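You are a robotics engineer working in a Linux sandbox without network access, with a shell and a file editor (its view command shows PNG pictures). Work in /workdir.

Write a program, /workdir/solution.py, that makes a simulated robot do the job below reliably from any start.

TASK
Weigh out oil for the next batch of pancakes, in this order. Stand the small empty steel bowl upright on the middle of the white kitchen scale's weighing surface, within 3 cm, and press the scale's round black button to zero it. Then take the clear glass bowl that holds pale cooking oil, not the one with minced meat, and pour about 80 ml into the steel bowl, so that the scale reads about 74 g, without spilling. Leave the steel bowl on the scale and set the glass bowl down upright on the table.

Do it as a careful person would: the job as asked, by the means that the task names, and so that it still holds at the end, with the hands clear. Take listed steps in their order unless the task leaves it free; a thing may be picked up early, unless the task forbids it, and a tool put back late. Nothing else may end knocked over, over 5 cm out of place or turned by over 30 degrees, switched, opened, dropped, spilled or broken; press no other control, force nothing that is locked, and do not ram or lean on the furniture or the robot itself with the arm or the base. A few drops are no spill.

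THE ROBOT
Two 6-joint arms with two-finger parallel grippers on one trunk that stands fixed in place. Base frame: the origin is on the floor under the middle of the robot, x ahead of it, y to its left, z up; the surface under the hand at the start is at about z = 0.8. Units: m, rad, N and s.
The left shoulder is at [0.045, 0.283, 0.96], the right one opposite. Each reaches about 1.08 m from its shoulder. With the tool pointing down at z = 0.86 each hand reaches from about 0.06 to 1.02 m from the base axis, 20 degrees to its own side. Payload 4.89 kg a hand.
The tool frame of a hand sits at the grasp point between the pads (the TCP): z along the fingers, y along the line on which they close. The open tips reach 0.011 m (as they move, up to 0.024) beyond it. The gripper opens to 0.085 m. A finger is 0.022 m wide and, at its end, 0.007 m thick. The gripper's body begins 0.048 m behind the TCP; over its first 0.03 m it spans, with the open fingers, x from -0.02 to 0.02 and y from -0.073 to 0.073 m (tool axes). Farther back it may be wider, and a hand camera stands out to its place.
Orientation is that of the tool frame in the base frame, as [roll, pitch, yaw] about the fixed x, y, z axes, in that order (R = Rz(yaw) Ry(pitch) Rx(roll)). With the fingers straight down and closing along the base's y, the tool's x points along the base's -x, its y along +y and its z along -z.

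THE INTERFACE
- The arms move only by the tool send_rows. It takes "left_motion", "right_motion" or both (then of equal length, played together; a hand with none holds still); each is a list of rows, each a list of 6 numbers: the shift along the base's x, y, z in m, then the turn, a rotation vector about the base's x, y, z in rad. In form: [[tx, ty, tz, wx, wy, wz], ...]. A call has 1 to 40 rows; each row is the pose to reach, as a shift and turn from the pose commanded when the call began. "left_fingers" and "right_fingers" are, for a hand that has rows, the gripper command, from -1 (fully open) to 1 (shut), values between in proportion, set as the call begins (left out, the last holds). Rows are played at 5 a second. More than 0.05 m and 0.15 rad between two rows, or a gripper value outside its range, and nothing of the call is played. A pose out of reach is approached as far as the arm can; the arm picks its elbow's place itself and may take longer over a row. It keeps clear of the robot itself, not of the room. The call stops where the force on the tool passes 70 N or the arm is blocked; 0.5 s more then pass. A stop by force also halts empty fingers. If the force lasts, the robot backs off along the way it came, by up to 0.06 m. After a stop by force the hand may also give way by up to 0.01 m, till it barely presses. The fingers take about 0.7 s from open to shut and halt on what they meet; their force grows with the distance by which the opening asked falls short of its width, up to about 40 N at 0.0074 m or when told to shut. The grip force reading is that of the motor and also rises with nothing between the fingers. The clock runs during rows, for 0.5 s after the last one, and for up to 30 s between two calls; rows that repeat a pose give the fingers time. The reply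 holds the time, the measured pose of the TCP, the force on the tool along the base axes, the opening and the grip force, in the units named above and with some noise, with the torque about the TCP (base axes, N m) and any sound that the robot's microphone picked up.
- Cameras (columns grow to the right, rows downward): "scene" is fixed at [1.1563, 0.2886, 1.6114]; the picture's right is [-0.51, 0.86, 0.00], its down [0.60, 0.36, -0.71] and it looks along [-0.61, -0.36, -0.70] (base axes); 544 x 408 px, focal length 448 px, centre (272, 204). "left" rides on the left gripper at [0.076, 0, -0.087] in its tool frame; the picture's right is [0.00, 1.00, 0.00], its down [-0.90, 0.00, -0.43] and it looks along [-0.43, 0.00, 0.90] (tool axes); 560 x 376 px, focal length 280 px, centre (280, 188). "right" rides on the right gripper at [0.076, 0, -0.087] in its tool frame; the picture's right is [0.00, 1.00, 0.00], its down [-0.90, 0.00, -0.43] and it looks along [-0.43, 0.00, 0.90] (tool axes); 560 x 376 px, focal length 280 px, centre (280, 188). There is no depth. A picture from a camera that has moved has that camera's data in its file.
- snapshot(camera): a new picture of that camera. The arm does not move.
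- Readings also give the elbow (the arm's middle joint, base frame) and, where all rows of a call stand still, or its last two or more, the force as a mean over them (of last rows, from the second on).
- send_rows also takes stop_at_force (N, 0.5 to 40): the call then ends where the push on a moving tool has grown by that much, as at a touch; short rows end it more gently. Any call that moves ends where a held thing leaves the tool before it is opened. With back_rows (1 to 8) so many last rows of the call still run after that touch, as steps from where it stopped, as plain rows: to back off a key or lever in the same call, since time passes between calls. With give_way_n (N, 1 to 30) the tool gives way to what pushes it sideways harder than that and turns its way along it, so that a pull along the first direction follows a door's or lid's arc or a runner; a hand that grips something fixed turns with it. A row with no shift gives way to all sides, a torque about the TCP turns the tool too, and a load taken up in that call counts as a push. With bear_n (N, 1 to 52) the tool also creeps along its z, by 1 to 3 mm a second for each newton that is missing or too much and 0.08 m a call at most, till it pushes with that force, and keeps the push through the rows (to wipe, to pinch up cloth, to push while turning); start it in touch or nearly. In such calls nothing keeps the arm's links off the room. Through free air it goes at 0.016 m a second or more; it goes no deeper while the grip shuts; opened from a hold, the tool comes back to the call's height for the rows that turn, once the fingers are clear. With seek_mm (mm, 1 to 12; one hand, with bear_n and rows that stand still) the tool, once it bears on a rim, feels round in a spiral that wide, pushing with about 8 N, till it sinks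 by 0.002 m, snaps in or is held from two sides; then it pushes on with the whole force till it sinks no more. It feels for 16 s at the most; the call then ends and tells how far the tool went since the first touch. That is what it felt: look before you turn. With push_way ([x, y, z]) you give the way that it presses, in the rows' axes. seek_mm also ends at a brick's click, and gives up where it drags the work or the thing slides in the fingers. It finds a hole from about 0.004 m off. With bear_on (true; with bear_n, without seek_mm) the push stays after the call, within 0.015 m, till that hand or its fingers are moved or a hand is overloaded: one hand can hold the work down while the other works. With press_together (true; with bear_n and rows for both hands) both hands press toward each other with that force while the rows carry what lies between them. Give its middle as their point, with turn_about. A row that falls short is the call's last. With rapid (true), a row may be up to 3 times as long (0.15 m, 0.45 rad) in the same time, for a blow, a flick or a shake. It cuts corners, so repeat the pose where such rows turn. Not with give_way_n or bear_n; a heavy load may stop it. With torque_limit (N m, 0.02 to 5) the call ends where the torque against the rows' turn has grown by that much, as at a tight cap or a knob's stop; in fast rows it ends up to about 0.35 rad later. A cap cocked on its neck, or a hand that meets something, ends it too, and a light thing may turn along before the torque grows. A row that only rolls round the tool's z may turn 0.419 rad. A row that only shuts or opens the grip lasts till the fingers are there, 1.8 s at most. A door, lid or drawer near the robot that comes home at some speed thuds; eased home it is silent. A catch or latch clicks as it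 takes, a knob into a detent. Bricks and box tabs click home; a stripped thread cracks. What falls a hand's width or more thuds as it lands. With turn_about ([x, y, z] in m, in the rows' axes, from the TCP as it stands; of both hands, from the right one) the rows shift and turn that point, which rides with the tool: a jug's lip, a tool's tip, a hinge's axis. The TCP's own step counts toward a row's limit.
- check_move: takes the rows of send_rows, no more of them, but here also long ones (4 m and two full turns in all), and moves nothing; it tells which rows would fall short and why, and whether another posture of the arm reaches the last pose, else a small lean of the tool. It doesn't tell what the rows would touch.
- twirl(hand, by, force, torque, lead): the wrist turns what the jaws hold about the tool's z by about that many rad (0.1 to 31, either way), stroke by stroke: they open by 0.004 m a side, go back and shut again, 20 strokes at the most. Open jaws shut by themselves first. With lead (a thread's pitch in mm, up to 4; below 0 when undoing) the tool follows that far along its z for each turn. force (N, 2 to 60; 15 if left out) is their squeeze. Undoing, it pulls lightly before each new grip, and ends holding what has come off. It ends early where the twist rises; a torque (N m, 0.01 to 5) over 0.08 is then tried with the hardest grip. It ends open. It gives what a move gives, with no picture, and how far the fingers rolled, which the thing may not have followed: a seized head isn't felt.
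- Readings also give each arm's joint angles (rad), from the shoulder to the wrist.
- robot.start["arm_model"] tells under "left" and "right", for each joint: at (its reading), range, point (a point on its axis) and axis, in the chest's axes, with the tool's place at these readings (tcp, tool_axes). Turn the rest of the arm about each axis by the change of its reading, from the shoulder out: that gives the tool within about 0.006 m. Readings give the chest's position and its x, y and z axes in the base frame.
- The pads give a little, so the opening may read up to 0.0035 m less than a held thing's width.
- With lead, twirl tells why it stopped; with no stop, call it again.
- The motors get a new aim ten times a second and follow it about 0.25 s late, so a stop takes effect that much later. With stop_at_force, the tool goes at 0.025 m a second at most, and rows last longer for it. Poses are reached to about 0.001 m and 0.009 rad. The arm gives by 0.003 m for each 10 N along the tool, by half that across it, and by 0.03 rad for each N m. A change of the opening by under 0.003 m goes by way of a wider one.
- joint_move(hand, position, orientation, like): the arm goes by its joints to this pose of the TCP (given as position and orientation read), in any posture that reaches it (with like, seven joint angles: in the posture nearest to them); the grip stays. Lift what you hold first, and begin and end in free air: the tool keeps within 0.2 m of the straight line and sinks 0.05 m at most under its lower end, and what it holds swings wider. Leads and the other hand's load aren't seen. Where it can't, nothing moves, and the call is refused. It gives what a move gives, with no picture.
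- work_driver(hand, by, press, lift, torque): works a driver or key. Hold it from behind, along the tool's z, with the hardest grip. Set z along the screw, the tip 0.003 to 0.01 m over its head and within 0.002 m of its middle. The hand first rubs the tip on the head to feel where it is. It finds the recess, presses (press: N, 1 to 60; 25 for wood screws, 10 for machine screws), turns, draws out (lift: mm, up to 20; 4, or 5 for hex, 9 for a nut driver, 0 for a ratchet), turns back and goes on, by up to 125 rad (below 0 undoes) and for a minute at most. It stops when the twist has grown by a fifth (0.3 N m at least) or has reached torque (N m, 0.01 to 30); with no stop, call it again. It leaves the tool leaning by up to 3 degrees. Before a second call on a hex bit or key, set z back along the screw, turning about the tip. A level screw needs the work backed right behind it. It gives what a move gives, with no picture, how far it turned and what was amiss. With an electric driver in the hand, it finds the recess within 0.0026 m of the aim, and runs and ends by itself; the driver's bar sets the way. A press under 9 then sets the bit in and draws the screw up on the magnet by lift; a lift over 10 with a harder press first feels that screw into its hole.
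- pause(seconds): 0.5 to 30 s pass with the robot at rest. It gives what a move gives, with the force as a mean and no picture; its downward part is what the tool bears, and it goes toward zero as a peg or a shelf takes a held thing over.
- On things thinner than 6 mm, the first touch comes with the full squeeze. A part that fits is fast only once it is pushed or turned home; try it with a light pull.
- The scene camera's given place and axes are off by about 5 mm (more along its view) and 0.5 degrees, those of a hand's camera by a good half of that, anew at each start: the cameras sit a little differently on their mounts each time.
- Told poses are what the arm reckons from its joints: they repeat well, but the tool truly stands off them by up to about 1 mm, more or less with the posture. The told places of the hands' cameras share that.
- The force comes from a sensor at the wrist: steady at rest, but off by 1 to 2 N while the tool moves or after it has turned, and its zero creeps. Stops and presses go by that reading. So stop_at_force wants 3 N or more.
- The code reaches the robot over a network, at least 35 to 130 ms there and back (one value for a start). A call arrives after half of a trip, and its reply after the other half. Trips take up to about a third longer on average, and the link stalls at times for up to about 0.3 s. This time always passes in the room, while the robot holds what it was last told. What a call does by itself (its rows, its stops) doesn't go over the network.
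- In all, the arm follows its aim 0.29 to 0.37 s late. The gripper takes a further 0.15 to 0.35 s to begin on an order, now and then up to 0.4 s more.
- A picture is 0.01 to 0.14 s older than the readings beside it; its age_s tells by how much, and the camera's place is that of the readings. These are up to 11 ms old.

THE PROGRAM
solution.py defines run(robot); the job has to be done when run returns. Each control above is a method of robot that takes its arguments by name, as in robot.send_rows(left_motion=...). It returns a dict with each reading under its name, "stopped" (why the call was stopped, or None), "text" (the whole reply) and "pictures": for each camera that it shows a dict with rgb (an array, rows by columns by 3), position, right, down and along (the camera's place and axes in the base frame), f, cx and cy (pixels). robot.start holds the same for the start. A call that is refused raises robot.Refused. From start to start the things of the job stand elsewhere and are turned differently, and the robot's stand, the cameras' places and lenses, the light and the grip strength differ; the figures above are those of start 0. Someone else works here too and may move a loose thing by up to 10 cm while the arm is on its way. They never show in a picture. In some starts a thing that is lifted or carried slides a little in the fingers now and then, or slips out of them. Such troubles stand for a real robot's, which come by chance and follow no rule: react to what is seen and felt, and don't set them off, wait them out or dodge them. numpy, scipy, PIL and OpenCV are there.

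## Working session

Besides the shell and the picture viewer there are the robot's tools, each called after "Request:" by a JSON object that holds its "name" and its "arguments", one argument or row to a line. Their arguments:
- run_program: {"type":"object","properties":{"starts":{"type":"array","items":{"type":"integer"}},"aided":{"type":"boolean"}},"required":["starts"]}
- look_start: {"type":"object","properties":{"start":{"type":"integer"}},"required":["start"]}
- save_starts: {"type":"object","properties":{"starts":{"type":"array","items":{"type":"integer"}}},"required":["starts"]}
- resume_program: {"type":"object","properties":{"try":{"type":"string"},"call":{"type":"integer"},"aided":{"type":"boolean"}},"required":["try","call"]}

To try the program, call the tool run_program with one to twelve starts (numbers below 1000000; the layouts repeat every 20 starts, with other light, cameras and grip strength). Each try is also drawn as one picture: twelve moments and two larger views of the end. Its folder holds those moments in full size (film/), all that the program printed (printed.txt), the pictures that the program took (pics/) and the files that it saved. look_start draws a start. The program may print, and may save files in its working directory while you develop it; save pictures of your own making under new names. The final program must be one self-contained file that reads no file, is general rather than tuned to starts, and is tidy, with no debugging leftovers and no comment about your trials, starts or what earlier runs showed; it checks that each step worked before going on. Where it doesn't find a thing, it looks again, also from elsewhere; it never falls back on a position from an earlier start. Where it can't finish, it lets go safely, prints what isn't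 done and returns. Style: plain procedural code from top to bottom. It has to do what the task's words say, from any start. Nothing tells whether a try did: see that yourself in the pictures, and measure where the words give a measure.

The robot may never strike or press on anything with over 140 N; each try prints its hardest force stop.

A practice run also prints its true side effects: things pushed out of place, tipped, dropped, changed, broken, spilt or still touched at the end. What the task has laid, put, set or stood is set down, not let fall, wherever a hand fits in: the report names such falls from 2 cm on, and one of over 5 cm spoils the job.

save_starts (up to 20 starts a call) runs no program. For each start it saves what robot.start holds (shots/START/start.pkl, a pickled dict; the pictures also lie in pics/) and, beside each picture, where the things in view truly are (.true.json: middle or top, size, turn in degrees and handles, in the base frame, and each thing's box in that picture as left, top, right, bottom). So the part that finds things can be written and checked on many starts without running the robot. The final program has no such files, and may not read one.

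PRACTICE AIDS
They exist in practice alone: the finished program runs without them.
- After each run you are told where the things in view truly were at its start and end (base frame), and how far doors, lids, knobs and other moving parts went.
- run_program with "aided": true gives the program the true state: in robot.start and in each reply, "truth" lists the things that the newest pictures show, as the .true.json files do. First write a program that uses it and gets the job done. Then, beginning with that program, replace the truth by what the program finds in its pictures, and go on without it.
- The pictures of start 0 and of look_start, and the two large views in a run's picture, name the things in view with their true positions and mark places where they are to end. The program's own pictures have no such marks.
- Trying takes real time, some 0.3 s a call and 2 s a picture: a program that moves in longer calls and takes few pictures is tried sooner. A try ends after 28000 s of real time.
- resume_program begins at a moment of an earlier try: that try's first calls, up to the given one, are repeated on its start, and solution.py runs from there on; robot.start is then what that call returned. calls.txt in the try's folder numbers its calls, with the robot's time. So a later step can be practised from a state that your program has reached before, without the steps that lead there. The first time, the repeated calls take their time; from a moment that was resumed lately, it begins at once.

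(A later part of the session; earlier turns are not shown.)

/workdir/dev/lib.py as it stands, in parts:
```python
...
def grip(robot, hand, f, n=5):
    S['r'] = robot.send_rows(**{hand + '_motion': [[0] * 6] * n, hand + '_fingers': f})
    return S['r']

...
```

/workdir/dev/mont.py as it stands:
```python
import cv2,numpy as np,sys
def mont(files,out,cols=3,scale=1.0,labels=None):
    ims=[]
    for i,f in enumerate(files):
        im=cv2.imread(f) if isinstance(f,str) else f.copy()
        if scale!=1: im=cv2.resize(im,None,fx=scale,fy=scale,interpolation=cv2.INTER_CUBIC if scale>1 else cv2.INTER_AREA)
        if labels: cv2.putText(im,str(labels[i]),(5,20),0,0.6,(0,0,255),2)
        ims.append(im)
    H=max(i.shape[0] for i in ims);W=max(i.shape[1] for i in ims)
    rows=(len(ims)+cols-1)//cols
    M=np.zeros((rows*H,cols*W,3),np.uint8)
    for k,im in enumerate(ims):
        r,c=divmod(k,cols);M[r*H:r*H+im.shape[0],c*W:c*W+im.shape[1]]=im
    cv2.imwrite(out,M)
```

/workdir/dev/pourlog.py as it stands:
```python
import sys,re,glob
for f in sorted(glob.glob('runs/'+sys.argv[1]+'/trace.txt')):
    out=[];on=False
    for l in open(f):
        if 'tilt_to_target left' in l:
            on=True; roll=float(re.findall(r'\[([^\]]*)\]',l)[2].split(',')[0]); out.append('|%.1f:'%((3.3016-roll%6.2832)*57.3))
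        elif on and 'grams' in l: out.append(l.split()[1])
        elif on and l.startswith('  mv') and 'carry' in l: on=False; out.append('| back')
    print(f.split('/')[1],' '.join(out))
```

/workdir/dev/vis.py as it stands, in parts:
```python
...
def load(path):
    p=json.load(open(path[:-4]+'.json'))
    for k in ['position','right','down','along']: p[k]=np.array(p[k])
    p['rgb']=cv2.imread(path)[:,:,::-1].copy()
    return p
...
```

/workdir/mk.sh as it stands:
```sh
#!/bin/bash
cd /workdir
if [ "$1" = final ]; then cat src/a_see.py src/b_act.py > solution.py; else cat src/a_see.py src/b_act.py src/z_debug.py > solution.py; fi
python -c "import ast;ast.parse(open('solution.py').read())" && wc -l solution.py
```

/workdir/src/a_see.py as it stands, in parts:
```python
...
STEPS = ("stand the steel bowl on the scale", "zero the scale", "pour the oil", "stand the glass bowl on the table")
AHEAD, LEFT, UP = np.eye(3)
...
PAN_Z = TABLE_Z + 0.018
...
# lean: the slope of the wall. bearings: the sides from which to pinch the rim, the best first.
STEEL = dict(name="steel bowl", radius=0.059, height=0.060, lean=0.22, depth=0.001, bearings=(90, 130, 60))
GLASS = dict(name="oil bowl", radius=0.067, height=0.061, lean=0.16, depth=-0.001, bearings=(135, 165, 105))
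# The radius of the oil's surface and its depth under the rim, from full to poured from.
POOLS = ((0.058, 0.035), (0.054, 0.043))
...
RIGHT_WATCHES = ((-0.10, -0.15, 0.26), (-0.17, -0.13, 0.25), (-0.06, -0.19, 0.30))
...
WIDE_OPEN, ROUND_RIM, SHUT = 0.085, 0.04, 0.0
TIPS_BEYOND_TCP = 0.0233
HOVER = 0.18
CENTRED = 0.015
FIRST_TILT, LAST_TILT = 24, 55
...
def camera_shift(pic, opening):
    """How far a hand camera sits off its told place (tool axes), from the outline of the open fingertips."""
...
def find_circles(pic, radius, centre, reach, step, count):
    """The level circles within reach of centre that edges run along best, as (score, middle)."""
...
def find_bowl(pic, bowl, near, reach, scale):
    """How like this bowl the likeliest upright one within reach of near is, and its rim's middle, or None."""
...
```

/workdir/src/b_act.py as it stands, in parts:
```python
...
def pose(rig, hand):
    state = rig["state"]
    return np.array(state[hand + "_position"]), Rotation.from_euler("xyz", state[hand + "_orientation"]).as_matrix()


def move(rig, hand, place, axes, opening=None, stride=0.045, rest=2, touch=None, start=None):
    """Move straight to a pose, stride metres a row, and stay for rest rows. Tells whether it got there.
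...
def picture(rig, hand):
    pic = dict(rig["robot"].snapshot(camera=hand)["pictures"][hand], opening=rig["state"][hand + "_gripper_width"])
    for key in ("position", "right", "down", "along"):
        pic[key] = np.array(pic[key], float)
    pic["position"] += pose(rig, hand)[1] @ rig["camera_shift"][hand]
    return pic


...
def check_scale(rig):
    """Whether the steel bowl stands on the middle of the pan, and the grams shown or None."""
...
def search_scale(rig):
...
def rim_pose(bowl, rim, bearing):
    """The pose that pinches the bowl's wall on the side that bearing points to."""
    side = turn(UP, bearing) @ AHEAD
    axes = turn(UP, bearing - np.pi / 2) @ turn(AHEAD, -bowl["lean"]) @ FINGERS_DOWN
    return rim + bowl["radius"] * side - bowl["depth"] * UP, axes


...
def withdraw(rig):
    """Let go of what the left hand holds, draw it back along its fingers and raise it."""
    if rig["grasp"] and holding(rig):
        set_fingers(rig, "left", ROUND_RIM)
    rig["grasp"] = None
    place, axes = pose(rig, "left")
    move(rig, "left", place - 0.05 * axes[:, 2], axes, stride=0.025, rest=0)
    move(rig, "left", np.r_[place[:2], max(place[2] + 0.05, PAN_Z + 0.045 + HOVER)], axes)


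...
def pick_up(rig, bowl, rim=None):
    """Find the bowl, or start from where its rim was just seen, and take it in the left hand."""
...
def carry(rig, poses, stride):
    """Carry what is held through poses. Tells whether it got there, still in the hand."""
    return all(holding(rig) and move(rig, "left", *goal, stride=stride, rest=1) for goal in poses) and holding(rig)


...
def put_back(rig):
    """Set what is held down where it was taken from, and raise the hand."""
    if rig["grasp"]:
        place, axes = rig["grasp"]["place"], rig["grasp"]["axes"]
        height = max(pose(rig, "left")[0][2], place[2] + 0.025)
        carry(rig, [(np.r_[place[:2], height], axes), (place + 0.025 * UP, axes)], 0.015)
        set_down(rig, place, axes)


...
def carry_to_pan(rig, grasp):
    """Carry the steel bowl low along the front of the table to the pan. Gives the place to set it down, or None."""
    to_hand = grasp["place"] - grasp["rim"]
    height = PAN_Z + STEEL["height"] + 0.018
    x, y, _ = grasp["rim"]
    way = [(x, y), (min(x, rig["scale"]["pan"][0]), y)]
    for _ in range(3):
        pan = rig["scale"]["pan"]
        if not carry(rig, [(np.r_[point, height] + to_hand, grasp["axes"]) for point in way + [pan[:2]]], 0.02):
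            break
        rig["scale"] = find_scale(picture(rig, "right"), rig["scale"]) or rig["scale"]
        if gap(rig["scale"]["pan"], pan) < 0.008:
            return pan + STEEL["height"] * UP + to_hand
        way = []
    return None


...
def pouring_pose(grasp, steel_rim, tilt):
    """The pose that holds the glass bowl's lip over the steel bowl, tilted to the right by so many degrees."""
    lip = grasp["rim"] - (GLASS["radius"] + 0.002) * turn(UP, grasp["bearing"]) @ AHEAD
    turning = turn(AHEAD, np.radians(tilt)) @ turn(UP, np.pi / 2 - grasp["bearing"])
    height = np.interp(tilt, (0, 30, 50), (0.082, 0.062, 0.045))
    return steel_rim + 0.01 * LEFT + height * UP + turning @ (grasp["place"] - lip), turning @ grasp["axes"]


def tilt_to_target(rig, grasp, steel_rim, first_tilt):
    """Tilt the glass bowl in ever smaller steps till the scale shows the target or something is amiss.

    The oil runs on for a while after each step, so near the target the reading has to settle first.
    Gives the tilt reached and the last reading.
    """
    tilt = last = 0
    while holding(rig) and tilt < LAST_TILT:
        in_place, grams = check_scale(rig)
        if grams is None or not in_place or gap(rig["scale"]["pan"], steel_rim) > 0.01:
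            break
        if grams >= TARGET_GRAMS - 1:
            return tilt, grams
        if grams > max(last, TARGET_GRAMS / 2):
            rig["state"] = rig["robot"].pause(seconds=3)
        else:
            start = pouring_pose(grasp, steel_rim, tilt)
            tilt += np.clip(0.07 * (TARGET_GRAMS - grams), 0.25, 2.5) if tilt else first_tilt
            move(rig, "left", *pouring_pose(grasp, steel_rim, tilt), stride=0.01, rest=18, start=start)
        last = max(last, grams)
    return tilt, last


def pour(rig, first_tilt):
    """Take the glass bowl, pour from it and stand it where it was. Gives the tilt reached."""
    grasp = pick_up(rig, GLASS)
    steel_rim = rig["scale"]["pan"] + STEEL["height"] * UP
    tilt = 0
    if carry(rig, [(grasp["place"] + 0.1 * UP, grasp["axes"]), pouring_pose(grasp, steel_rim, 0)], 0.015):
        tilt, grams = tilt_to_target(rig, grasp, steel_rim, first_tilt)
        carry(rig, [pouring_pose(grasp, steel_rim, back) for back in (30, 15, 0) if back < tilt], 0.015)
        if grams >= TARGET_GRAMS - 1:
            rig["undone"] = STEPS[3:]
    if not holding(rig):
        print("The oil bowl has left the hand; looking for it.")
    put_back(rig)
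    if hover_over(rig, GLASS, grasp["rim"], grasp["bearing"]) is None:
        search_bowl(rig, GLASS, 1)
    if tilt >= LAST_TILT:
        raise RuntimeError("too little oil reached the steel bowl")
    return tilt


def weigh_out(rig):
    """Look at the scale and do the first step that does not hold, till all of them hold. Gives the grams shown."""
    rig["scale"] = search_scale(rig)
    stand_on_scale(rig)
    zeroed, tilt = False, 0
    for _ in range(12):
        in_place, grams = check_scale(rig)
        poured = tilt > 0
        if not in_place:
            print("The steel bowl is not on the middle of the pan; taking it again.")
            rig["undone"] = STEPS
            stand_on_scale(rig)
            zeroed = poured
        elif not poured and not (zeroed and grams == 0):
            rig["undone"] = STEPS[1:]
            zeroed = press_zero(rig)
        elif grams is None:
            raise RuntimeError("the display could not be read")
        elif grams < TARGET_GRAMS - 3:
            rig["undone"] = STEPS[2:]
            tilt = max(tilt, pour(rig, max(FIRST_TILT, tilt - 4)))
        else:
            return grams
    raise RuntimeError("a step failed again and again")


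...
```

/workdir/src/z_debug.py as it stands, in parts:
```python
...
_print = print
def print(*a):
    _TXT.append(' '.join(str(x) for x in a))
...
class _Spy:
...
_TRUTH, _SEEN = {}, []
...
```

```bash
cd /workdir; python dev/pourlog.py '009_*'; for s in 13 14; do echo == $s; grep -E "^PIC|^The|bowl [01]|False" runs/009_start$s/trace.txt | sed 's/| oil.*//; s/stand_on_scale>//' | cut -c1-170 | head -22; done; for s in 0 7 12 19 10 11 13 14; do echo $s $(grep -o "\(ste\|oil\) [^|]*in-hand \[[^]]*\]" runs/009_start$s/trace.txt | sed 's/ \[.*in-hand//' | uniq | sed -n '1,3p;$p'); done
```

```text
009_start0 |23.7: 0 |26.3: 0 |28.7: 0 |31.1: 0 |33.8: 5 |36.1: 21 |38.8: 43 47 50 52 51 |40.3: 57 57 |41.7: 65 69 72 74 | back
009_start10 |24.3: 0 |26.7: 0 |29.1: 0 |31.5: 0 |34.1: 8 |36.6: 29 |39.3: 50 51 51 |40.7: 59 62 63 63 |41.3: 65 65 |42.1: 68 68 |42.6: 73 | back
009_start11 |24.0: 0 |26.6: 0 |29.2: 0 |31.5: 0 |34.0: 7 |36.5: 28 |39.3: 50 55 54 |40.5: 60 62 62 |41.3: 64 64 |42.1: 70 73 | back
009_start12 |23.9: 0 |26.4: 0 |28.8: 0 |31.5: 0 |33.9: 8 |36.4: 30 |38.8: 51 56 58 59 61 60 |40.1: 61 |40.9: 63 63 |41.6: 71 74 | back
009_start13 |23.8: 0 |26.4: 0 |28.7: 0 |31.3: 0 |33.8: 4 |36.4: 26 |38.9: 47 50 52 54 55 54 |40.1: 58 61 64 66 67 68 68 |40.5: 68 |40.8: 69 71 71 |41.3: 71 |41.5: 71 |41.7: 71 |42.1: 73 | back
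009_start14 |24.0: 0 |26.6: 0 |29.0: 0 |31.4: 0 |34.2: 8 |36.5: 30 |39.2: 51 56 59 60 62 63 64 62 |40.1: 63 |40.7: 64 |41.6: 67 69 69 |41.7: 72 75 | back
009_start19 |24.2: 0 |26.6: 0 |29.0: 0 |31.4: 0 |34.0: 4 |36.6: 26 |39.0: 47 51 54 55 54 |40.4: 57 58 58 |41.7: 64 68 70 72 72 |41.7: 72 |42.1: 74 | back
009_start7 |24.3: 0 |26.6: 0 |29.2: 0 |31.5: 0 |34.2: 7 |36.5: 29 |39.3: 50 55 57 59 57 |40.4: 59 |41.2: 63 63 |42.0: 71 74 | back
== 13
PIC 0 search_scale left t 3.2  | ste [0.467, 0.376, 0.83] t0 y-82.0 
PIC 1 pick_up>search_bowl left t 7.2  | ste [0.467, 0.376, 0.83] t0 y-82.0 
      steel bowl 0.65 [0.469, 0.377, 0.86]
PIC 2 pick_up>hover_over left t 11.3  | ste [0.467, 0.376, 0.83] t0 y-82.0 
      steel bowl 0.68 [0.468, 0.375, 0.86]
PIC 3 pick_up>pinch left t 14.0  | ste [0.439, 0.332, 0.83] t0 y-81.0 
      steel bowl 0.64 [0.439, 0.332, 0.86]
The steel bowl is not in the hand; looking again.
PIC 4 pick_up>hover_over left t 19.1  | ste [0.439, 0.332, 0.83] t0 y-81.0 
      steel bowl 0.7 [0.44, 0.331, 0.86]
PIC 5 pick_up>hover_over left t 21.6  | ste [0.439, 0.332, 0.83] t0 y-81.0 
      steel bowl 0.69 [0.44, 0.331, 0.86]
PIC 6 pick_up>pinch left t 24.2  | ste [0.439, 0.332, 0.83] t0 y-81.0 
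      steel bowl 0.68 [0.438, 0.331, 0.86]
PIC 7 pick_up>pinch left t 27.9  | ste [0.439, 0.332, 0.83] t0 y-81.0 
      steel bowl 0.58 [0.438, 0.332, 0.86]
PIC 8 carry_to_pan right t 40.4  | ste [0.514, 0.001, 0.867] t0 y-79.0 in-hand [ -2. -50.  40.] 
  mv set_down left [0.512, 0.059, 0.852] False at [0.5128, 0.0585, 0.8762] [-2.924, 0.004, 3.134] F [0.4, -1.1, 0.1] T [0.18, 0.03, -0.02] w 0.0035 stopped in row 9 (left
PIC 9 look_at_scale left t 51.5  | ste [0.514, 0.001, 0.848] t0 y-78.0 
      steel bowl 0.57 [0.515, 0.001, 0.878]
PIC 10 check_scale>look_at_scale right t 54.6  | ste [0.514, 0.001, 0.848] t0 y-78.0 
      steel bowl 0.51 [0.512, -0.001, 0.878]
== 14
PIC 0 search_scale left t 3.5  | ste [0.435, 0.432, 0.83] t0 y83.0 
PIC 1 pick_up>search_bowl left t 7.3  | ste [0.435, 0.432, 0.83] t0 y83.0 
      steel bowl 0.56 [0.438, 0.429, 0.86]
PIC 2 pick_up>hover_over left t 11.2  | ste [0.435, 0.432, 0.83] t0 y83.0 
      steel bowl 0.66 [0.436, 0.431, 0.86]
PIC 3 pick_up>pinch left t 13.7  | ste [0.422, 0.377, 0.83] t0 y82.0 
      steel bowl 0.62 [0.422, 0.376, 0.86]
The steel bowl is not in the hand; looking again.
PIC 4 pick_up>hover_over left t 18.6  | ste [0.422, 0.377, 0.83] t0 y82.0 
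      steel bowl 0.67 [0.423, 0.375, 0.86]
PIC 5 pick_up>hover_over left t 20.9  | ste [0.422, 0.377, 0.83] t0 y82.0 
      steel bowl 0.66 [0.423, 0.376, 0.86]
PIC 6 pick_up>pinch left t 23.3  | ste [0.422, 0.377, 0.83] t0 y82.0 
      steel bowl 0.68 [0.422, 0.376, 0.86]
PIC 7 pick_up>pinch left t 26.7  | ste [0.422, 0.377, 0.83] t0 y82.0 
      steel bowl 0.62 [0.422, 0.377, 0.86]
PIC 8 carry_to_pan right t 38.9  | ste [0.51, -0.002, 0.866] t0 y83.0 in-hand [  1. -50.  40.] 
  mv set_down left [0.512, 0.056, 0.852] False at [0.5114, 0.056, 0.8773] [-2.922, 0.002, 3.142] F [-0.2, -0.2, -0.1] T [0.04, -0.07, 0.04] w 0.0048 stopped in row 9 (lef
PIC 9 look_at_scale left t 49.3  | ste [0.51, -0.002, 0.848] t0 y83.0 
      steel bowl 0.51 [0.512, -0.004, 0.878]
PIC 10 check_scale>look_at_scale right t 52.2  | ste [0.51, -0.002, 0.848] t0 y83.0 
      steel bowl 0.55 [0.509, -0.004, 0.878]
0 ste [ -1. -50. 40.] oil [ -2. -62. 41.] oil [ -2. -62. 40.] oil [ -2. -61. 40.]
7 ste [ -1. -50. 54.] oil [ -3. -62. 40.] oil [ -2. -61. 41.] oil [ -3. -62. 41.]
12 ste [ 2. -52. 41.] oil [ -3. -62. 42.] oil [ -3. -62. 41.] oil [ -3. -63. 40.]
19 ste [ 0. -51. 40.] oil [ -4. -61. 41.] oil [ -4. -61. 40.] oil [ -3. -62. 44.]
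10 ste [ 1. -51. 41.] oil [ -3. -62. 41.] oil [ -3. -62. 40.] oil [ -3. -62. 40.]
11 ste [ 1. -51. 40.] oil [ -3. -62. 40.] oil [ -2. -62. 41.] oil [ -2. -62. 41.]
13 ste [ -2. -50. 40.] oil [ -3. -61. 40.] oil [ -3. -61. 41.] oil [ -3. -62. 40.]
14 ste [ 1. -50. 40.] oil [ -3. -61. 41.] oil [ -3. -62. 41.] oil [ -3. -62. 41.]
```

```bash
cd /workdir; for s in 0 7 12 19; do grep "in-hand" runs/009_start$s/trace.txt | sed -n '1,3p' | sed 's/.* t [0-9.]* //'; grep "set_fingers left" runs/009_start$s/trace.txt | grep -o " w 0.00[0-9]*"; done; cat > dev/e4.py <<'E'

def run(robot):
    start = robot.start
    shifts = {hand: camera_shift(start["pictures"][hand], start[hand + "_gripper_width"]) for hand in ("left", "right")}
    rig = dict(robot=_Spy(robot), state=start, camera_shift=shifts, scale=None, grasp=None, watches=RIGHT_WATCHES, undone=STEPS)
    try:
        rig["scale"] = search_scale(rig)
        pan = rig["scale"]["pan"]
        for name, off in (("mortar", (.411, .133)), ("mortar2", (.44, .13)), ("pork", (.351, .302))):
            rim = np.r_[pan[:2] + off, 0.861]
            place, axes = rim_pose(GLASS, rim, np.radians(135))
            move(rig, "left", place + HOVER * UP, axes, opening=ROUND_RIM, rest=4)
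            print(name, find_bowl(picture(rig, "left"), GLASS, rim, 0.06, rig["scale"]))
        for bowl, cases in ((STEEL, ((.001, .22), (.007, .22), (.007, .28))), (GLASS, ((-.001, .16), (.005, .16), (.005, .2), (.007, .2), (-.014, .16)))):
            rim = None
            for depth, lean in cases:
                bowl.update(depth=depth, lean=lean)
                g = pick_up(rig, bowl, rim); rim = g["rim"]
                carry(rig, [(g["place"] + 0.03 * UP, g["axes"])], 0.015)
                rig["state"] = robot.pause(seconds=2)
                pic = picture(rig, "left")
                t = _TRUTH[bowl["name"]]
                p, R = pose(rig, "left")
                sc = [round(find_circles(pic, bowl["radius"], p + g["rim"] - g["place"] - d * UP, 0.005, 0.001, 1)[0][0], 2) for d in np.arange(-0.009, 0.013, 0.003)]
                print(bowl["name"], depth, lean, 'tilt', t["tilt"], 'rel', np.round((np.array(t["centre"]) - p) * 1000), 'w', rig["state"]["left_gripper_width"], sc)
                put_back(rig)
    finally:
        _pickle.dump(_LOG, open('log.pkl', 'wb'))
        open('trace.txt', 'w').write('\n'.join(_TXT) + '\n')
        _print('\n'.join(t for t in _TXT if not t.startswith((' ', 'PIC'))))
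E
cat src/a_see.py src/b_act.py src/z_debug.py dev/e4.py > solution.py
```

```text
 | ste [0.558, 0.002, 0.866] t0 y-83.0 in-hand [ -1. -50.  40.] | oil [0.751, 0.115, 0.831] t0 y-93.0
 | ste [0.558, 0.001, 0.848] t0 y-83.0 | oil [0.561, 0.078, 0.93] t1 y-135.0 in-hand [ -2. -62.  41.]
 | ste [0.558, 0.001, 0.848] t0 y-83.0 | oil [0.56, 0.084, 0.945] t23 y-138.0 in-hand [ -2. -62.  41.]
 w 0.0048
 w 0.0052
 | ste [0.555, -0.004, 0.853] t4 y78.0 in-hand [ -1. -50.  54.] | oil [0.839, 0.079, 0.831] t0 y-90.0
 | ste [0.557, -0.005, 0.848] t0 y78.0 | oil [0.561, 0.078, 0.931] t0 y-134.0 in-hand [ -3. -62.  40.]
 | ste [0.557, -0.005, 0.848] t0 y78.0 | oil [0.561, 0.085, 0.945] t24 y-136.0 in-hand [ -2. -61.  41.]
 w 0.0029
 w 0.0049
 | ste [0.559, -0.054, 0.866] t0 y27.0 in-hand [  2. -52.  41.] | oil [0.839, 0.029, 0.831] t0 y-90.0
 | ste [0.559, -0.054, 0.848] t0 y27.0 | oil [0.563, 0.028, 0.93] t1 y-130.0 in-hand [ -3. -62.  42.]
 | ste [0.559, -0.054, 0.848] t0 y27.0 | oil [0.563, 0.034, 0.945] t24 y-133.0 in-hand [ -3. -62.  41.]
 w 0.004
 w 0.004
 | ste [0.508, 0.003, 0.867] t0 y166.0 in-hand [  0. -51.  40.] | oil [0.705, 0.126, 0.831] t0 y91.0
 | ste [0.509, 0.002, 0.848] t0 y166.0 | oil [0.511, 0.081, 0.93] t0 y50.0 in-hand [ -4. -61.  41.]
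 | ste [0.509, 0.002, 0.848] t0 y166.0 | oil [0.511, 0.087, 0.945] t24 y47.0 in-hand [ -4. -61.  41.]
 w 0.0052
 w 0.0035
```

Request:
{"name": "run_program", "arguments": {
  "starts": [9,24],
  "aided": true
}}

```text
start 9: the program ran to its end; ended at 288 s after 164 calls; force stops 0; side effects: none; picture: runs/010_start9/film.png
truly, at the start (base frame, m): steel bowl middle [0.45, 0.365, 0.83], turned 136.0 degrees; kitchen scale pan top [0.508, 0.0, 0.818], turned -90.0 degrees; oil bowl middle [0.687, 0.105, 0.831], turned -92.0 degrees; folded pancake middle [0.695, -0.168, 0.827]; folded pancake middle [0.703, -0.11, 0.825]; kitchen scale middle [0.49, 0.0, 0.809], turned -90.0 degrees; mint leaf middle [0.743, -0.174, 0.834], turned 167.0 degrees; folded pancake middle [0.74, -0.086, 0.824]; speckled plate middle [0.737, -0.13, 0.813], turned -90.0 degrees; egg middle [0.658, 0.338, 0.824], turned -103.0 degrees; mint leaf middle [0.755, -0.208, 0.829], turned -14.0 degrees; herb leaf middle [0.759, -0.212, 0.828], turned -83.0 degrees; egg middle [0.658, 0.408, 0.824], turned -103.0 degrees; perilla leaf middle [0.782, -0.186, 0.828], turned -17.0 degrees; perilla leaf middle [0.78, -0.155, 0.824], turned 37.0 degrees; egg tray middle [0.655, 0.365, 0.811], turned -90.0 degrees
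truly, at the end (base frame, m): steel bowl middle [0.436, 0.275, 0.83], turned 133.0 degrees; kitchen scale pan top [0.508, 0.0, 0.818], turned -90.0 degrees; oil bowl middle [0.7, 0.105, 0.831], turned -84.0 degrees; wooden pestle middle [0.888, 0.166, 0.934], turned -126.0 degrees; egg middle [0.658, 0.338, 0.824], turned -103.0 degrees; folded pancake middle [0.695, -0.168, 0.827]; folded pancake middle [0.703, -0.11, 0.825]; egg tray middle [0.655, 0.365, 0.811], turned -90.0 degrees; kitchen scale middle [0.49, 0.0, 0.809], turned -90.0 degrees; wooden mortar middle [0.919, 0.133, 0.855], turned -90.0 degrees; turmeric jar lid middle [0.907, 0.024, 0.876], turned -76.0 degrees; mint leaf middle [0.743, -0.174, 0.834], turned 167.0 degrees; egg middle [0.658, 0.408, 0.824], turned -103.0 degrees; folded pancake middle [0.74, -0.086, 0.824]; pork bowl middle [0.859, 0.302, 0.828], turned -90.0 degrees; speckled plate middle [0.737, -0.13, 0.813], turned -90.0 degrees
truly, parts that move: kitchen scale tare button slides from 0 (shut) to 2 (open) mm: -0 at the start, -0 to -0 on the way, -0 at the end; sooty gas stove cartridge lid turns from 0 (shut) to 105 (open) degrees: -0 at the start, -0 to -0 on the way, -0 at the end
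mortar (0, None)
mortar2 (0, None)
pork (0, None)
The steel bowl is not in the hand; looking again.
steel bowl 0.001 0.22 tilt 0 rel [ -1. -58. -30.] w 0.0049 [0.26, 0.49, 0.68, 0.81, 0.85, 0.82, 0.57, 0.43]
steel bowl 0.007 0.22 tilt 0 rel [ -1. -57. -22.] w 0.0049 [0.17, 0.3, 0.61, 0.8, 0.8, 0.68, 0.5, 0.41]
steel bowl 0.007 0.28 tilt 3 rel [ -1. -58. -20.] w 0.0049 [0.31, 0.74, 0.71, 0.62, 0.42, 0.4, 0.38, 0.36]
oil bowl -0.001 0.16 tilt 0 rel [ 50. -45. -30.] w 0.0042 [0.23, 0.31, 0.37, 0.39, 0.37, 0.3, 0.24, 0.21]
oil bowl 0.005 0.16 tilt 1 rel [ 47. -47. -23.] w 0.0027 [0.22, 0.3, 0.31, 0.29, 0.28, 0.25, 0.24, 0.22]
oil bowl 0.005 0.2 tilt 3 rel [ 46. -49. -21.] w 0.0027 [0.3, 0.31, 0.31, 0.24, 0.25, 0.26, 0.25, 0.25]
oil bowl 0.007 0.2 tilt 3 rel [ 45. -50. -20.] w 0.0027 [0.21, 0.28, 0.31, 0.24, 0.24, 0.26, 0.24, 0.25]
The oil bowl is not in the hand; looking again.
oil bowl -0.014 0.16 tilt 10 rel [ 45. -44. -55.] w 0.0046 [0.17, 0.23, 0.22, 0.23, 0.26, 0.25, 0.32, 0.44]

start 24: the program ran to its end; ended at 262 s after 148 calls; force stops 0; side effects: none; picture: runs/010_start24/film.png
truly, at the start (base frame, m): steel bowl middle [0.497, 0.223, 0.83], turned 30.0 degrees; kitchen scale pan top [0.558, 0.0, 0.818], turned -90.0 degrees; kitchen scale tare button middle [0.454, -0.055, 0.819], slid to -0.0 (shut 0.0, open 0.002); oil bowl middle [0.748, 0.105, 0.831], turned -166.0 degrees; front steel table top [0.843, -0.3, 0.8], turned -90.0 degrees; kitchen scale middle [0.54, 0.0, 0.809], turned -90.0 degrees; folded pancake middle [0.745, -0.168, 0.827]; egg middle [0.708, 0.338, 0.824], turned -103.0 degrees; folded pancake middle [0.753, -0.11, 0.825]; egg middle [0.708, 0.408, 0.824], turned -103.0 degrees; egg tray middle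 [0.705, 0.365, 0.811], turned -90.0 degrees; mint leaf middle [0.793, -0.174, 0.834], turned 167.0 degrees; mint leaf middle [0.805, -0.208, 0.829], turned -14.0 degrees; speckled plate middle [0.787, -0.13, 0.813], turned -90.0 degrees; folded pancake middle [0.79, -0.086, 0.824]; herb leaf middle [0.809, -0.212, 0.828], turned -83.0 degrees
truly, at the end (base frame, m): steel bowl middle [0.493, 0.223, 0.83], turned 26.0 degrees; kitchen scale pan top [0.558, 0.0, 0.818], turned -90.0 degrees; kitchen scale tare button middle [0.454, -0.055, 0.819], slid to -0.0 (shut 0.0, open 0.002); oil bowl middle [0.763, 0.099, 0.831], turned -161.0 degrees; front steel table top [0.843, -0.3, 0.8], turned -90.0 degrees; wooden pestle middle [0.938, 0.166, 0.934], turned -126.0 degrees; egg middle [0.708, 0.338, 0.824], turned -103.0 degrees; wooden mortar middle [0.969, 0.133, 0.855], turned -90.0 degrees; turmeric jar lid middle [0.957, 0.024, 0.876], turned -76.0 degrees; egg tray middle [0.705, 0.365, 0.811], turned -90.0 degrees; kitchen scale middle [0.54, 0.0, 0.809], turned -90.0 degrees; folded pancake middle [0.79, -0.086, 0.824]; pork bowl middle [0.909, 0.302, 0.828], turned -90.0 degrees; egg middle [0.708, 0.408, 0.824], turned -103.0 degrees; folded pancake middle [0.854, -0.073, 0.827]; folded pancake middle [0.753, -0.11, 0.825]
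truly, parts that move: kitchen scale tare button slides from 0 (shut) to 2 (open) mm: -0 at the start, -0 to -0 on the way, -0 at the end; sooty gas stove cartridge lid turns from 0 (shut) to 105 (open) degrees: -0 at the start, -0 to -0 on the way, -0 at the end
mortar (0, None)
mortar2 (0, None)
pork (0, None)
steel bowl 0.001 0.22 tilt 0 rel [ -1. -58. -29.] w 0.0039 [0.31, 0.5, 0.81, 0.83, 0.81, 0.64, 0.49, 0.41]
steel bowl 0.007 0.22 tilt 0 rel [ -2. -57. -22.] w 0.0039 [0.24, 0.41, 0.77, 0.8, 0.75, 0.57, 0.44, 0.36]
steel bowl 0.007 0.28 tilt 3 rel [ -1. -58. -19.] w 0.0036 [0.68, 0.71, 0.65, 0.4, 0.37, 0.35, 0.34, 0.32]
oil bowl -0.001 0.16 tilt 0 rel [ 49. -46. -30.] w 0.0039 [0.35, 0.43, 0.45, 0.47, 0.45, 0.34, 0.32, 0.23]
oil bowl 0.005 0.16 tilt 1 rel [ 49. -45. -24.] w 0.0031 [0.25, 0.34, 0.36, 0.35, 0.32, 0.22, 0.22, 0.22]
oil bowl 0.005 0.2 tilt 3 rel [ 48. -47. -21.] w 0.0029 [0.33, 0.35, 0.29, 0.29, 0.29, 0.29, 0.29, 0.29]
oil bowl 0.007 0.2 tilt 3 rel [ 48. -47. -19.] w 0.0029 [0.33, 0.34, 0.25, 0.25, 0.29, 0.3, 0.29, 0.29]
oil bowl -0.014 0.16 tilt 1 rel [ 46. -51. -45.] w 0.0031 [0.26, 0.4, 0.65, 0.66, 0.63, 0.58, 0.35, 0.22]
```

```bash
cd /workdir; cat > dev/t_hand.py <<'E'
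import sys,pickle,glob; sys.path.insert(0,'src'); sys.path.insert(0,'dev')
from a_see import *
from mont import mont
np.set_printoptions(precision=2,suppress=True,linewidth=200)
ims=[]
drops=np.arange(-0.006,0.025,0.003)
def f(pic,rim,z):
    a=np.array([find_circles(pic,.067,rim+d*z,0.004,0.001,1)[0][0] for d in drops])
    b=np.array([find_circles(pic,.058,rim+d*z-0.035*UP,0.004,0.001,1)[0][0] for d in drops])
    return a,b
for fn in sorted(glob.glob('runs/010_*/log.pkl')):
    for e in pickle.load(open(fn,'rb')):
        g=e['held']
        if g and abs(g['bearing']-2.356)<0.6 and g['rim'][0]>0.6:
            p,R=e['pose']; rim=p+g['rim']-g['place']
            t=e['truth']['oil bowl']
            a,b=f(e['pic'],rim,R[:,2]); print(e['tag'],round(t['centre'][2]+.03-rim[2],3),t['tilt'],'\n',a,drops[a.argmax()],'\n',b,drops[b.argmax()])
            ims.append(e['pic']['rgb'][:,:,::-1].copy())
mont([ims[i] for i in (0,1,4,5,6,9)],'out/m.png',3,0.8)
E
python dev/t_hand.py
```

```text
21  0.001 0 
 [0.43 0.45 0.47 0.42 0.33 0.32 0.26 0.21 0.22 0.21 0.2 ] 0.0 
 [0.74 0.7  0.69 0.49 0.38 0.34 0.32 0.32 0.31 0.29 0.29] -0.006
25  0.001 1 
 [0.34 0.36 0.35 0.3  0.22 0.22 0.23 0.21 0.16 0.18 0.19] -0.003 
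 [0.75 0.71 0.7  0.5  0.41 0.33 0.3  0.3  0.26 0.24 0.25] -0.006
29  0.004 3 
 [0.35 0.29 0.28 0.29 0.29 0.3  0.3  0.28 0.22 0.18 0.2 ] -0.006 
 [0.71 0.74 0.57 0.32 0.31 0.31 0.29 0.26 0.24 0.3  0.35] -0.003
33  0.004 3 
 [0.34 0.25 0.25 0.28 0.29 0.29 0.29 0.3  0.3  0.24 0.16] -0.006 
 [0.72 0.74 0.61 0.34 0.29 0.3  0.28 0.25 0.21 0.26 0.28] -0.003
37  -0.001 1 
 [0.39 0.63 0.66 0.62 0.57 0.37 0.23 0.23 0.24 0.24 0.27] 0.0 
 [0.61 0.73 0.73 0.67 0.55 0.3  0.24 0.22 0.25 0.27 0.28] -0.003
24  0.001 0 
 [0.3  0.37 0.38 0.37 0.29 0.24 0.21 0.21 0.23 0.23 0.22] 0.0 
 [0.75 0.74 0.67 0.57 0.41 0.37 0.35 0.37 0.35 0.31 0.28] -0.006
28  0.002 1 
 [0.3  0.31 0.29 0.28 0.25 0.24 0.22 0.21 0.21 0.24 0.24] -0.003 
 [0.72 0.7  0.71 0.65 0.43 0.34 0.34 0.3  0.27 0.26 0.3 ] -0.006
32  0.003 3 
 [0.31 0.31 0.24 0.25 0.26 0.24 0.27 0.24 0.23 0.24 0.28] -0.006 
 [0.71 0.71 0.72 0.47 0.32 0.32 0.29 0.28 0.28 0.3  0.37] 0.0
36  0.003 3 
 [0.28 0.31 0.24 0.24 0.25 0.24 0.25 0.25 0.23 0.2  0.26] -0.003 
 [0.66 0.7  0.73 0.57 0.31 0.31 0.29 0.26 0.26 0.26 0.35] 0.0
43  -0.011 10 
 [0.22 0.22 0.23 0.26 0.25 0.21 0.3  0.41 0.56 0.65 0.6 ] 0.020999999999999998 
 [0.2  0.23 0.31 0.45 0.67 0.77 0.71 0.64 0.63 0.55 0.43] 0.009
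```

View /workdir/out/m.png

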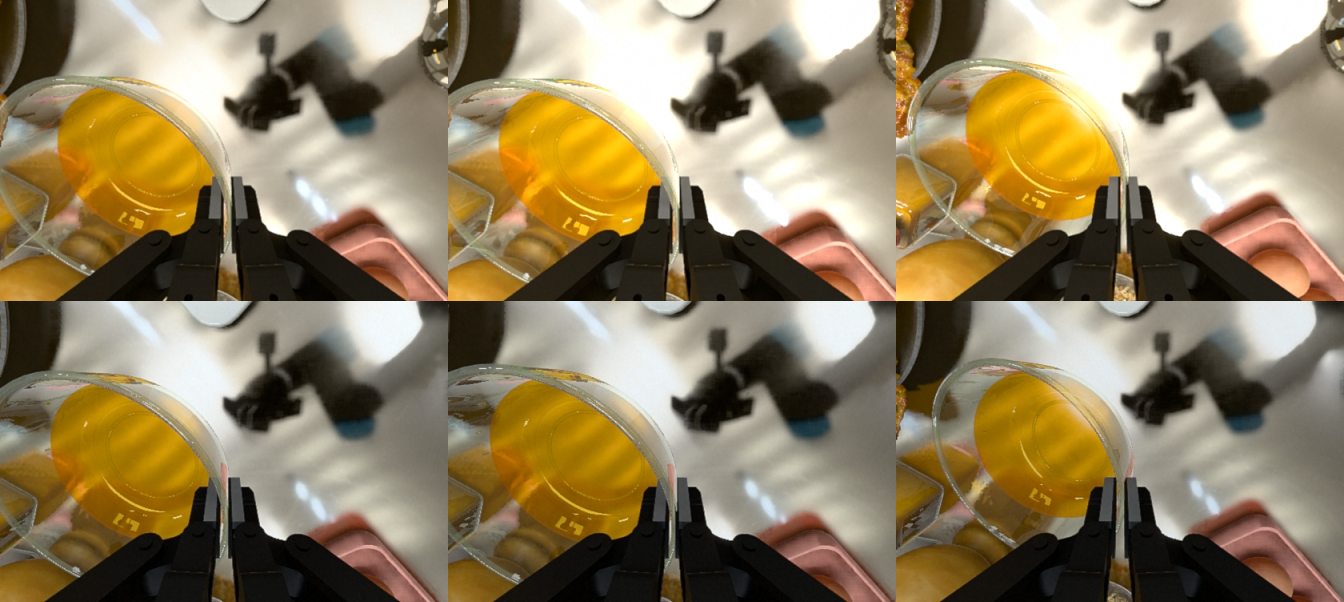

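```bash
cd /workdir; python - <<'E'
s=open('src/a_see.py').read()
s=s.replace('lean=0.22, depth=0.001','lean=0.22').replace('lean=0.16, depth=-0.001','lean=0.16').replace('TIPS_BEYOND_TCP = 0.0233\n','TIPS_BEYOND_TCP = 0.0233\nPINCH_DEPTH = 0.006\n').replace('HOVER = 0.18','HOVER = 0.185')
open('src/a_see.py','w').write(s)
s=open('src/b_act.py').read()
s=s.replace('bowl["depth"]','PINCH_DEPTH').replace('PAN_Z + 0.045 + HOVER','PAN_Z + 0.04 + HOVER')
s=s.replace('height = PAN_Z + STEEL["height"] + 0.018','height = PAN_Z + STEEL["height"] + 0.025')
s=s.replace('''def tilt_to_target(''','''def has_slid(rig, grasp):
    """Whether the level glass bowl, by its rim and its oil, hangs lower in the fingers than it was gripped."""
    pic = picture(rig, "left")
    place, axes = pose(rig, "left")
    gripped = place + axes @ grasp["axes"].T @ (grasp["rim"] - grasp["place"])

    def fit(drop):
        rim, *pools = [find_circles(pic, radius, gripped + drop * axes[:, 2] - depth * UP, 0.004, 0.001, 1)[0][0]
                       for radius, depth in ((GLASS["radius"], 0), *POOLS)]
        return rim + max(pools)

    return max(np.arange(-0.006, 0.025, 0.003), key=fit) > 0.007


def tilt_to_target(''')
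s=s.replace('''def pour(rig, first_tilt):
    """Take the glass bowl, pour from it and stand it where it was. Gives the tilt reached."""''','''def pour(rig, first_tilt, wary):
    """Take the glass bowl, pour from it and stand it where it was. Gives the tilt reached.

    If wary, a bowl that has slid in the fingers on the way is put back unpoured, to be gripped anew.
    """''')
s=s.replace('''    if carry(rig, [(grasp["place"] + 0.1 * UP, grasp["axes"]), pouring_pose(grasp, steel_rim, 0)], 0.015):
''','''    arrived = carry(rig, [(grasp["place"] + 0.1 * UP, grasp["axes"]), pouring_pose(grasp, steel_rim, 0)], 0.015)
    if arrived and wary and has_slid(rig, grasp):
        print("The oil bowl has slid in the fingers; putting it back for a new grip.")
    elif arrived:
''')
s=s.replace('''    for _ in range(12):
        in_place, grams = check_scale(rig)''','''    for attempt in range(12):
        in_place, grams = check_scale(rig)''').replace('max(FIRST_TILT, tilt - 4)))','max(FIRST_TILT, tilt - 4), wary=attempt < 5))')
s=s.replace('''        height = max(pose(rig, "left")[0][2], place[2] + 0.025)
        carry(rig, [(np.r_[place[:2], height], axes), (place + 0.025 * UP, axes)], 0.015)''','''        above = place + 0.03 * UP
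        carry(rig, [(np.r_[place[:2], max(pose(rig, "left")[0][2], above[2])], axes), (above, axes)], 0.015)''')
open('src/b_act.py','w').write(s)
E
./mk.sh
cat > dev/summ.py <<'E'
import sys,re,glob,numpy as np
for f in sorted(glob.glob('runs/'+sys.argv[1]+'/trace.txt')):
    L=open(f).read().split('\n'); out=[]; last={}
    for l in L:
        if l.startswith('PIC'):
            k=l.split()[1]
            for n,c,t,rest in re.findall(r'\| (ste|oil) \[([^\]]*)\] t(\d+) ([^|]*)',l):
                m=re.search(r'in-hand \[([^\]]*)\]',rest)
                if m and (n=='oil' or 'carry_to_pan' in l):
                    v=np.array(m.group(1).split(),float)
                    if n not in last or np.linalg.norm(v-last[n])>2.9: out.append('%s:%s%s t%s'%(k,n,v.astype(int).tolist(),t)); last[n]=v
        elif l and not l.startswith(' '): out.append('<'+l[:60]+'>')
        elif 'left the tool' in l or ' False at' in l and 'set_down' not in l and 'press_zero' not in l: out.append('{'+l[5:50]+'...'+l[l.find(' w '):][:110]+'}')
        elif 'grams None' in l or 'bowl 0.0 None' in l or 'scale None' in l: out.append(k+':'+l.strip())
    print(f.split('/')[1],' '.join(out))
E
```

```text
750 solution.py
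```

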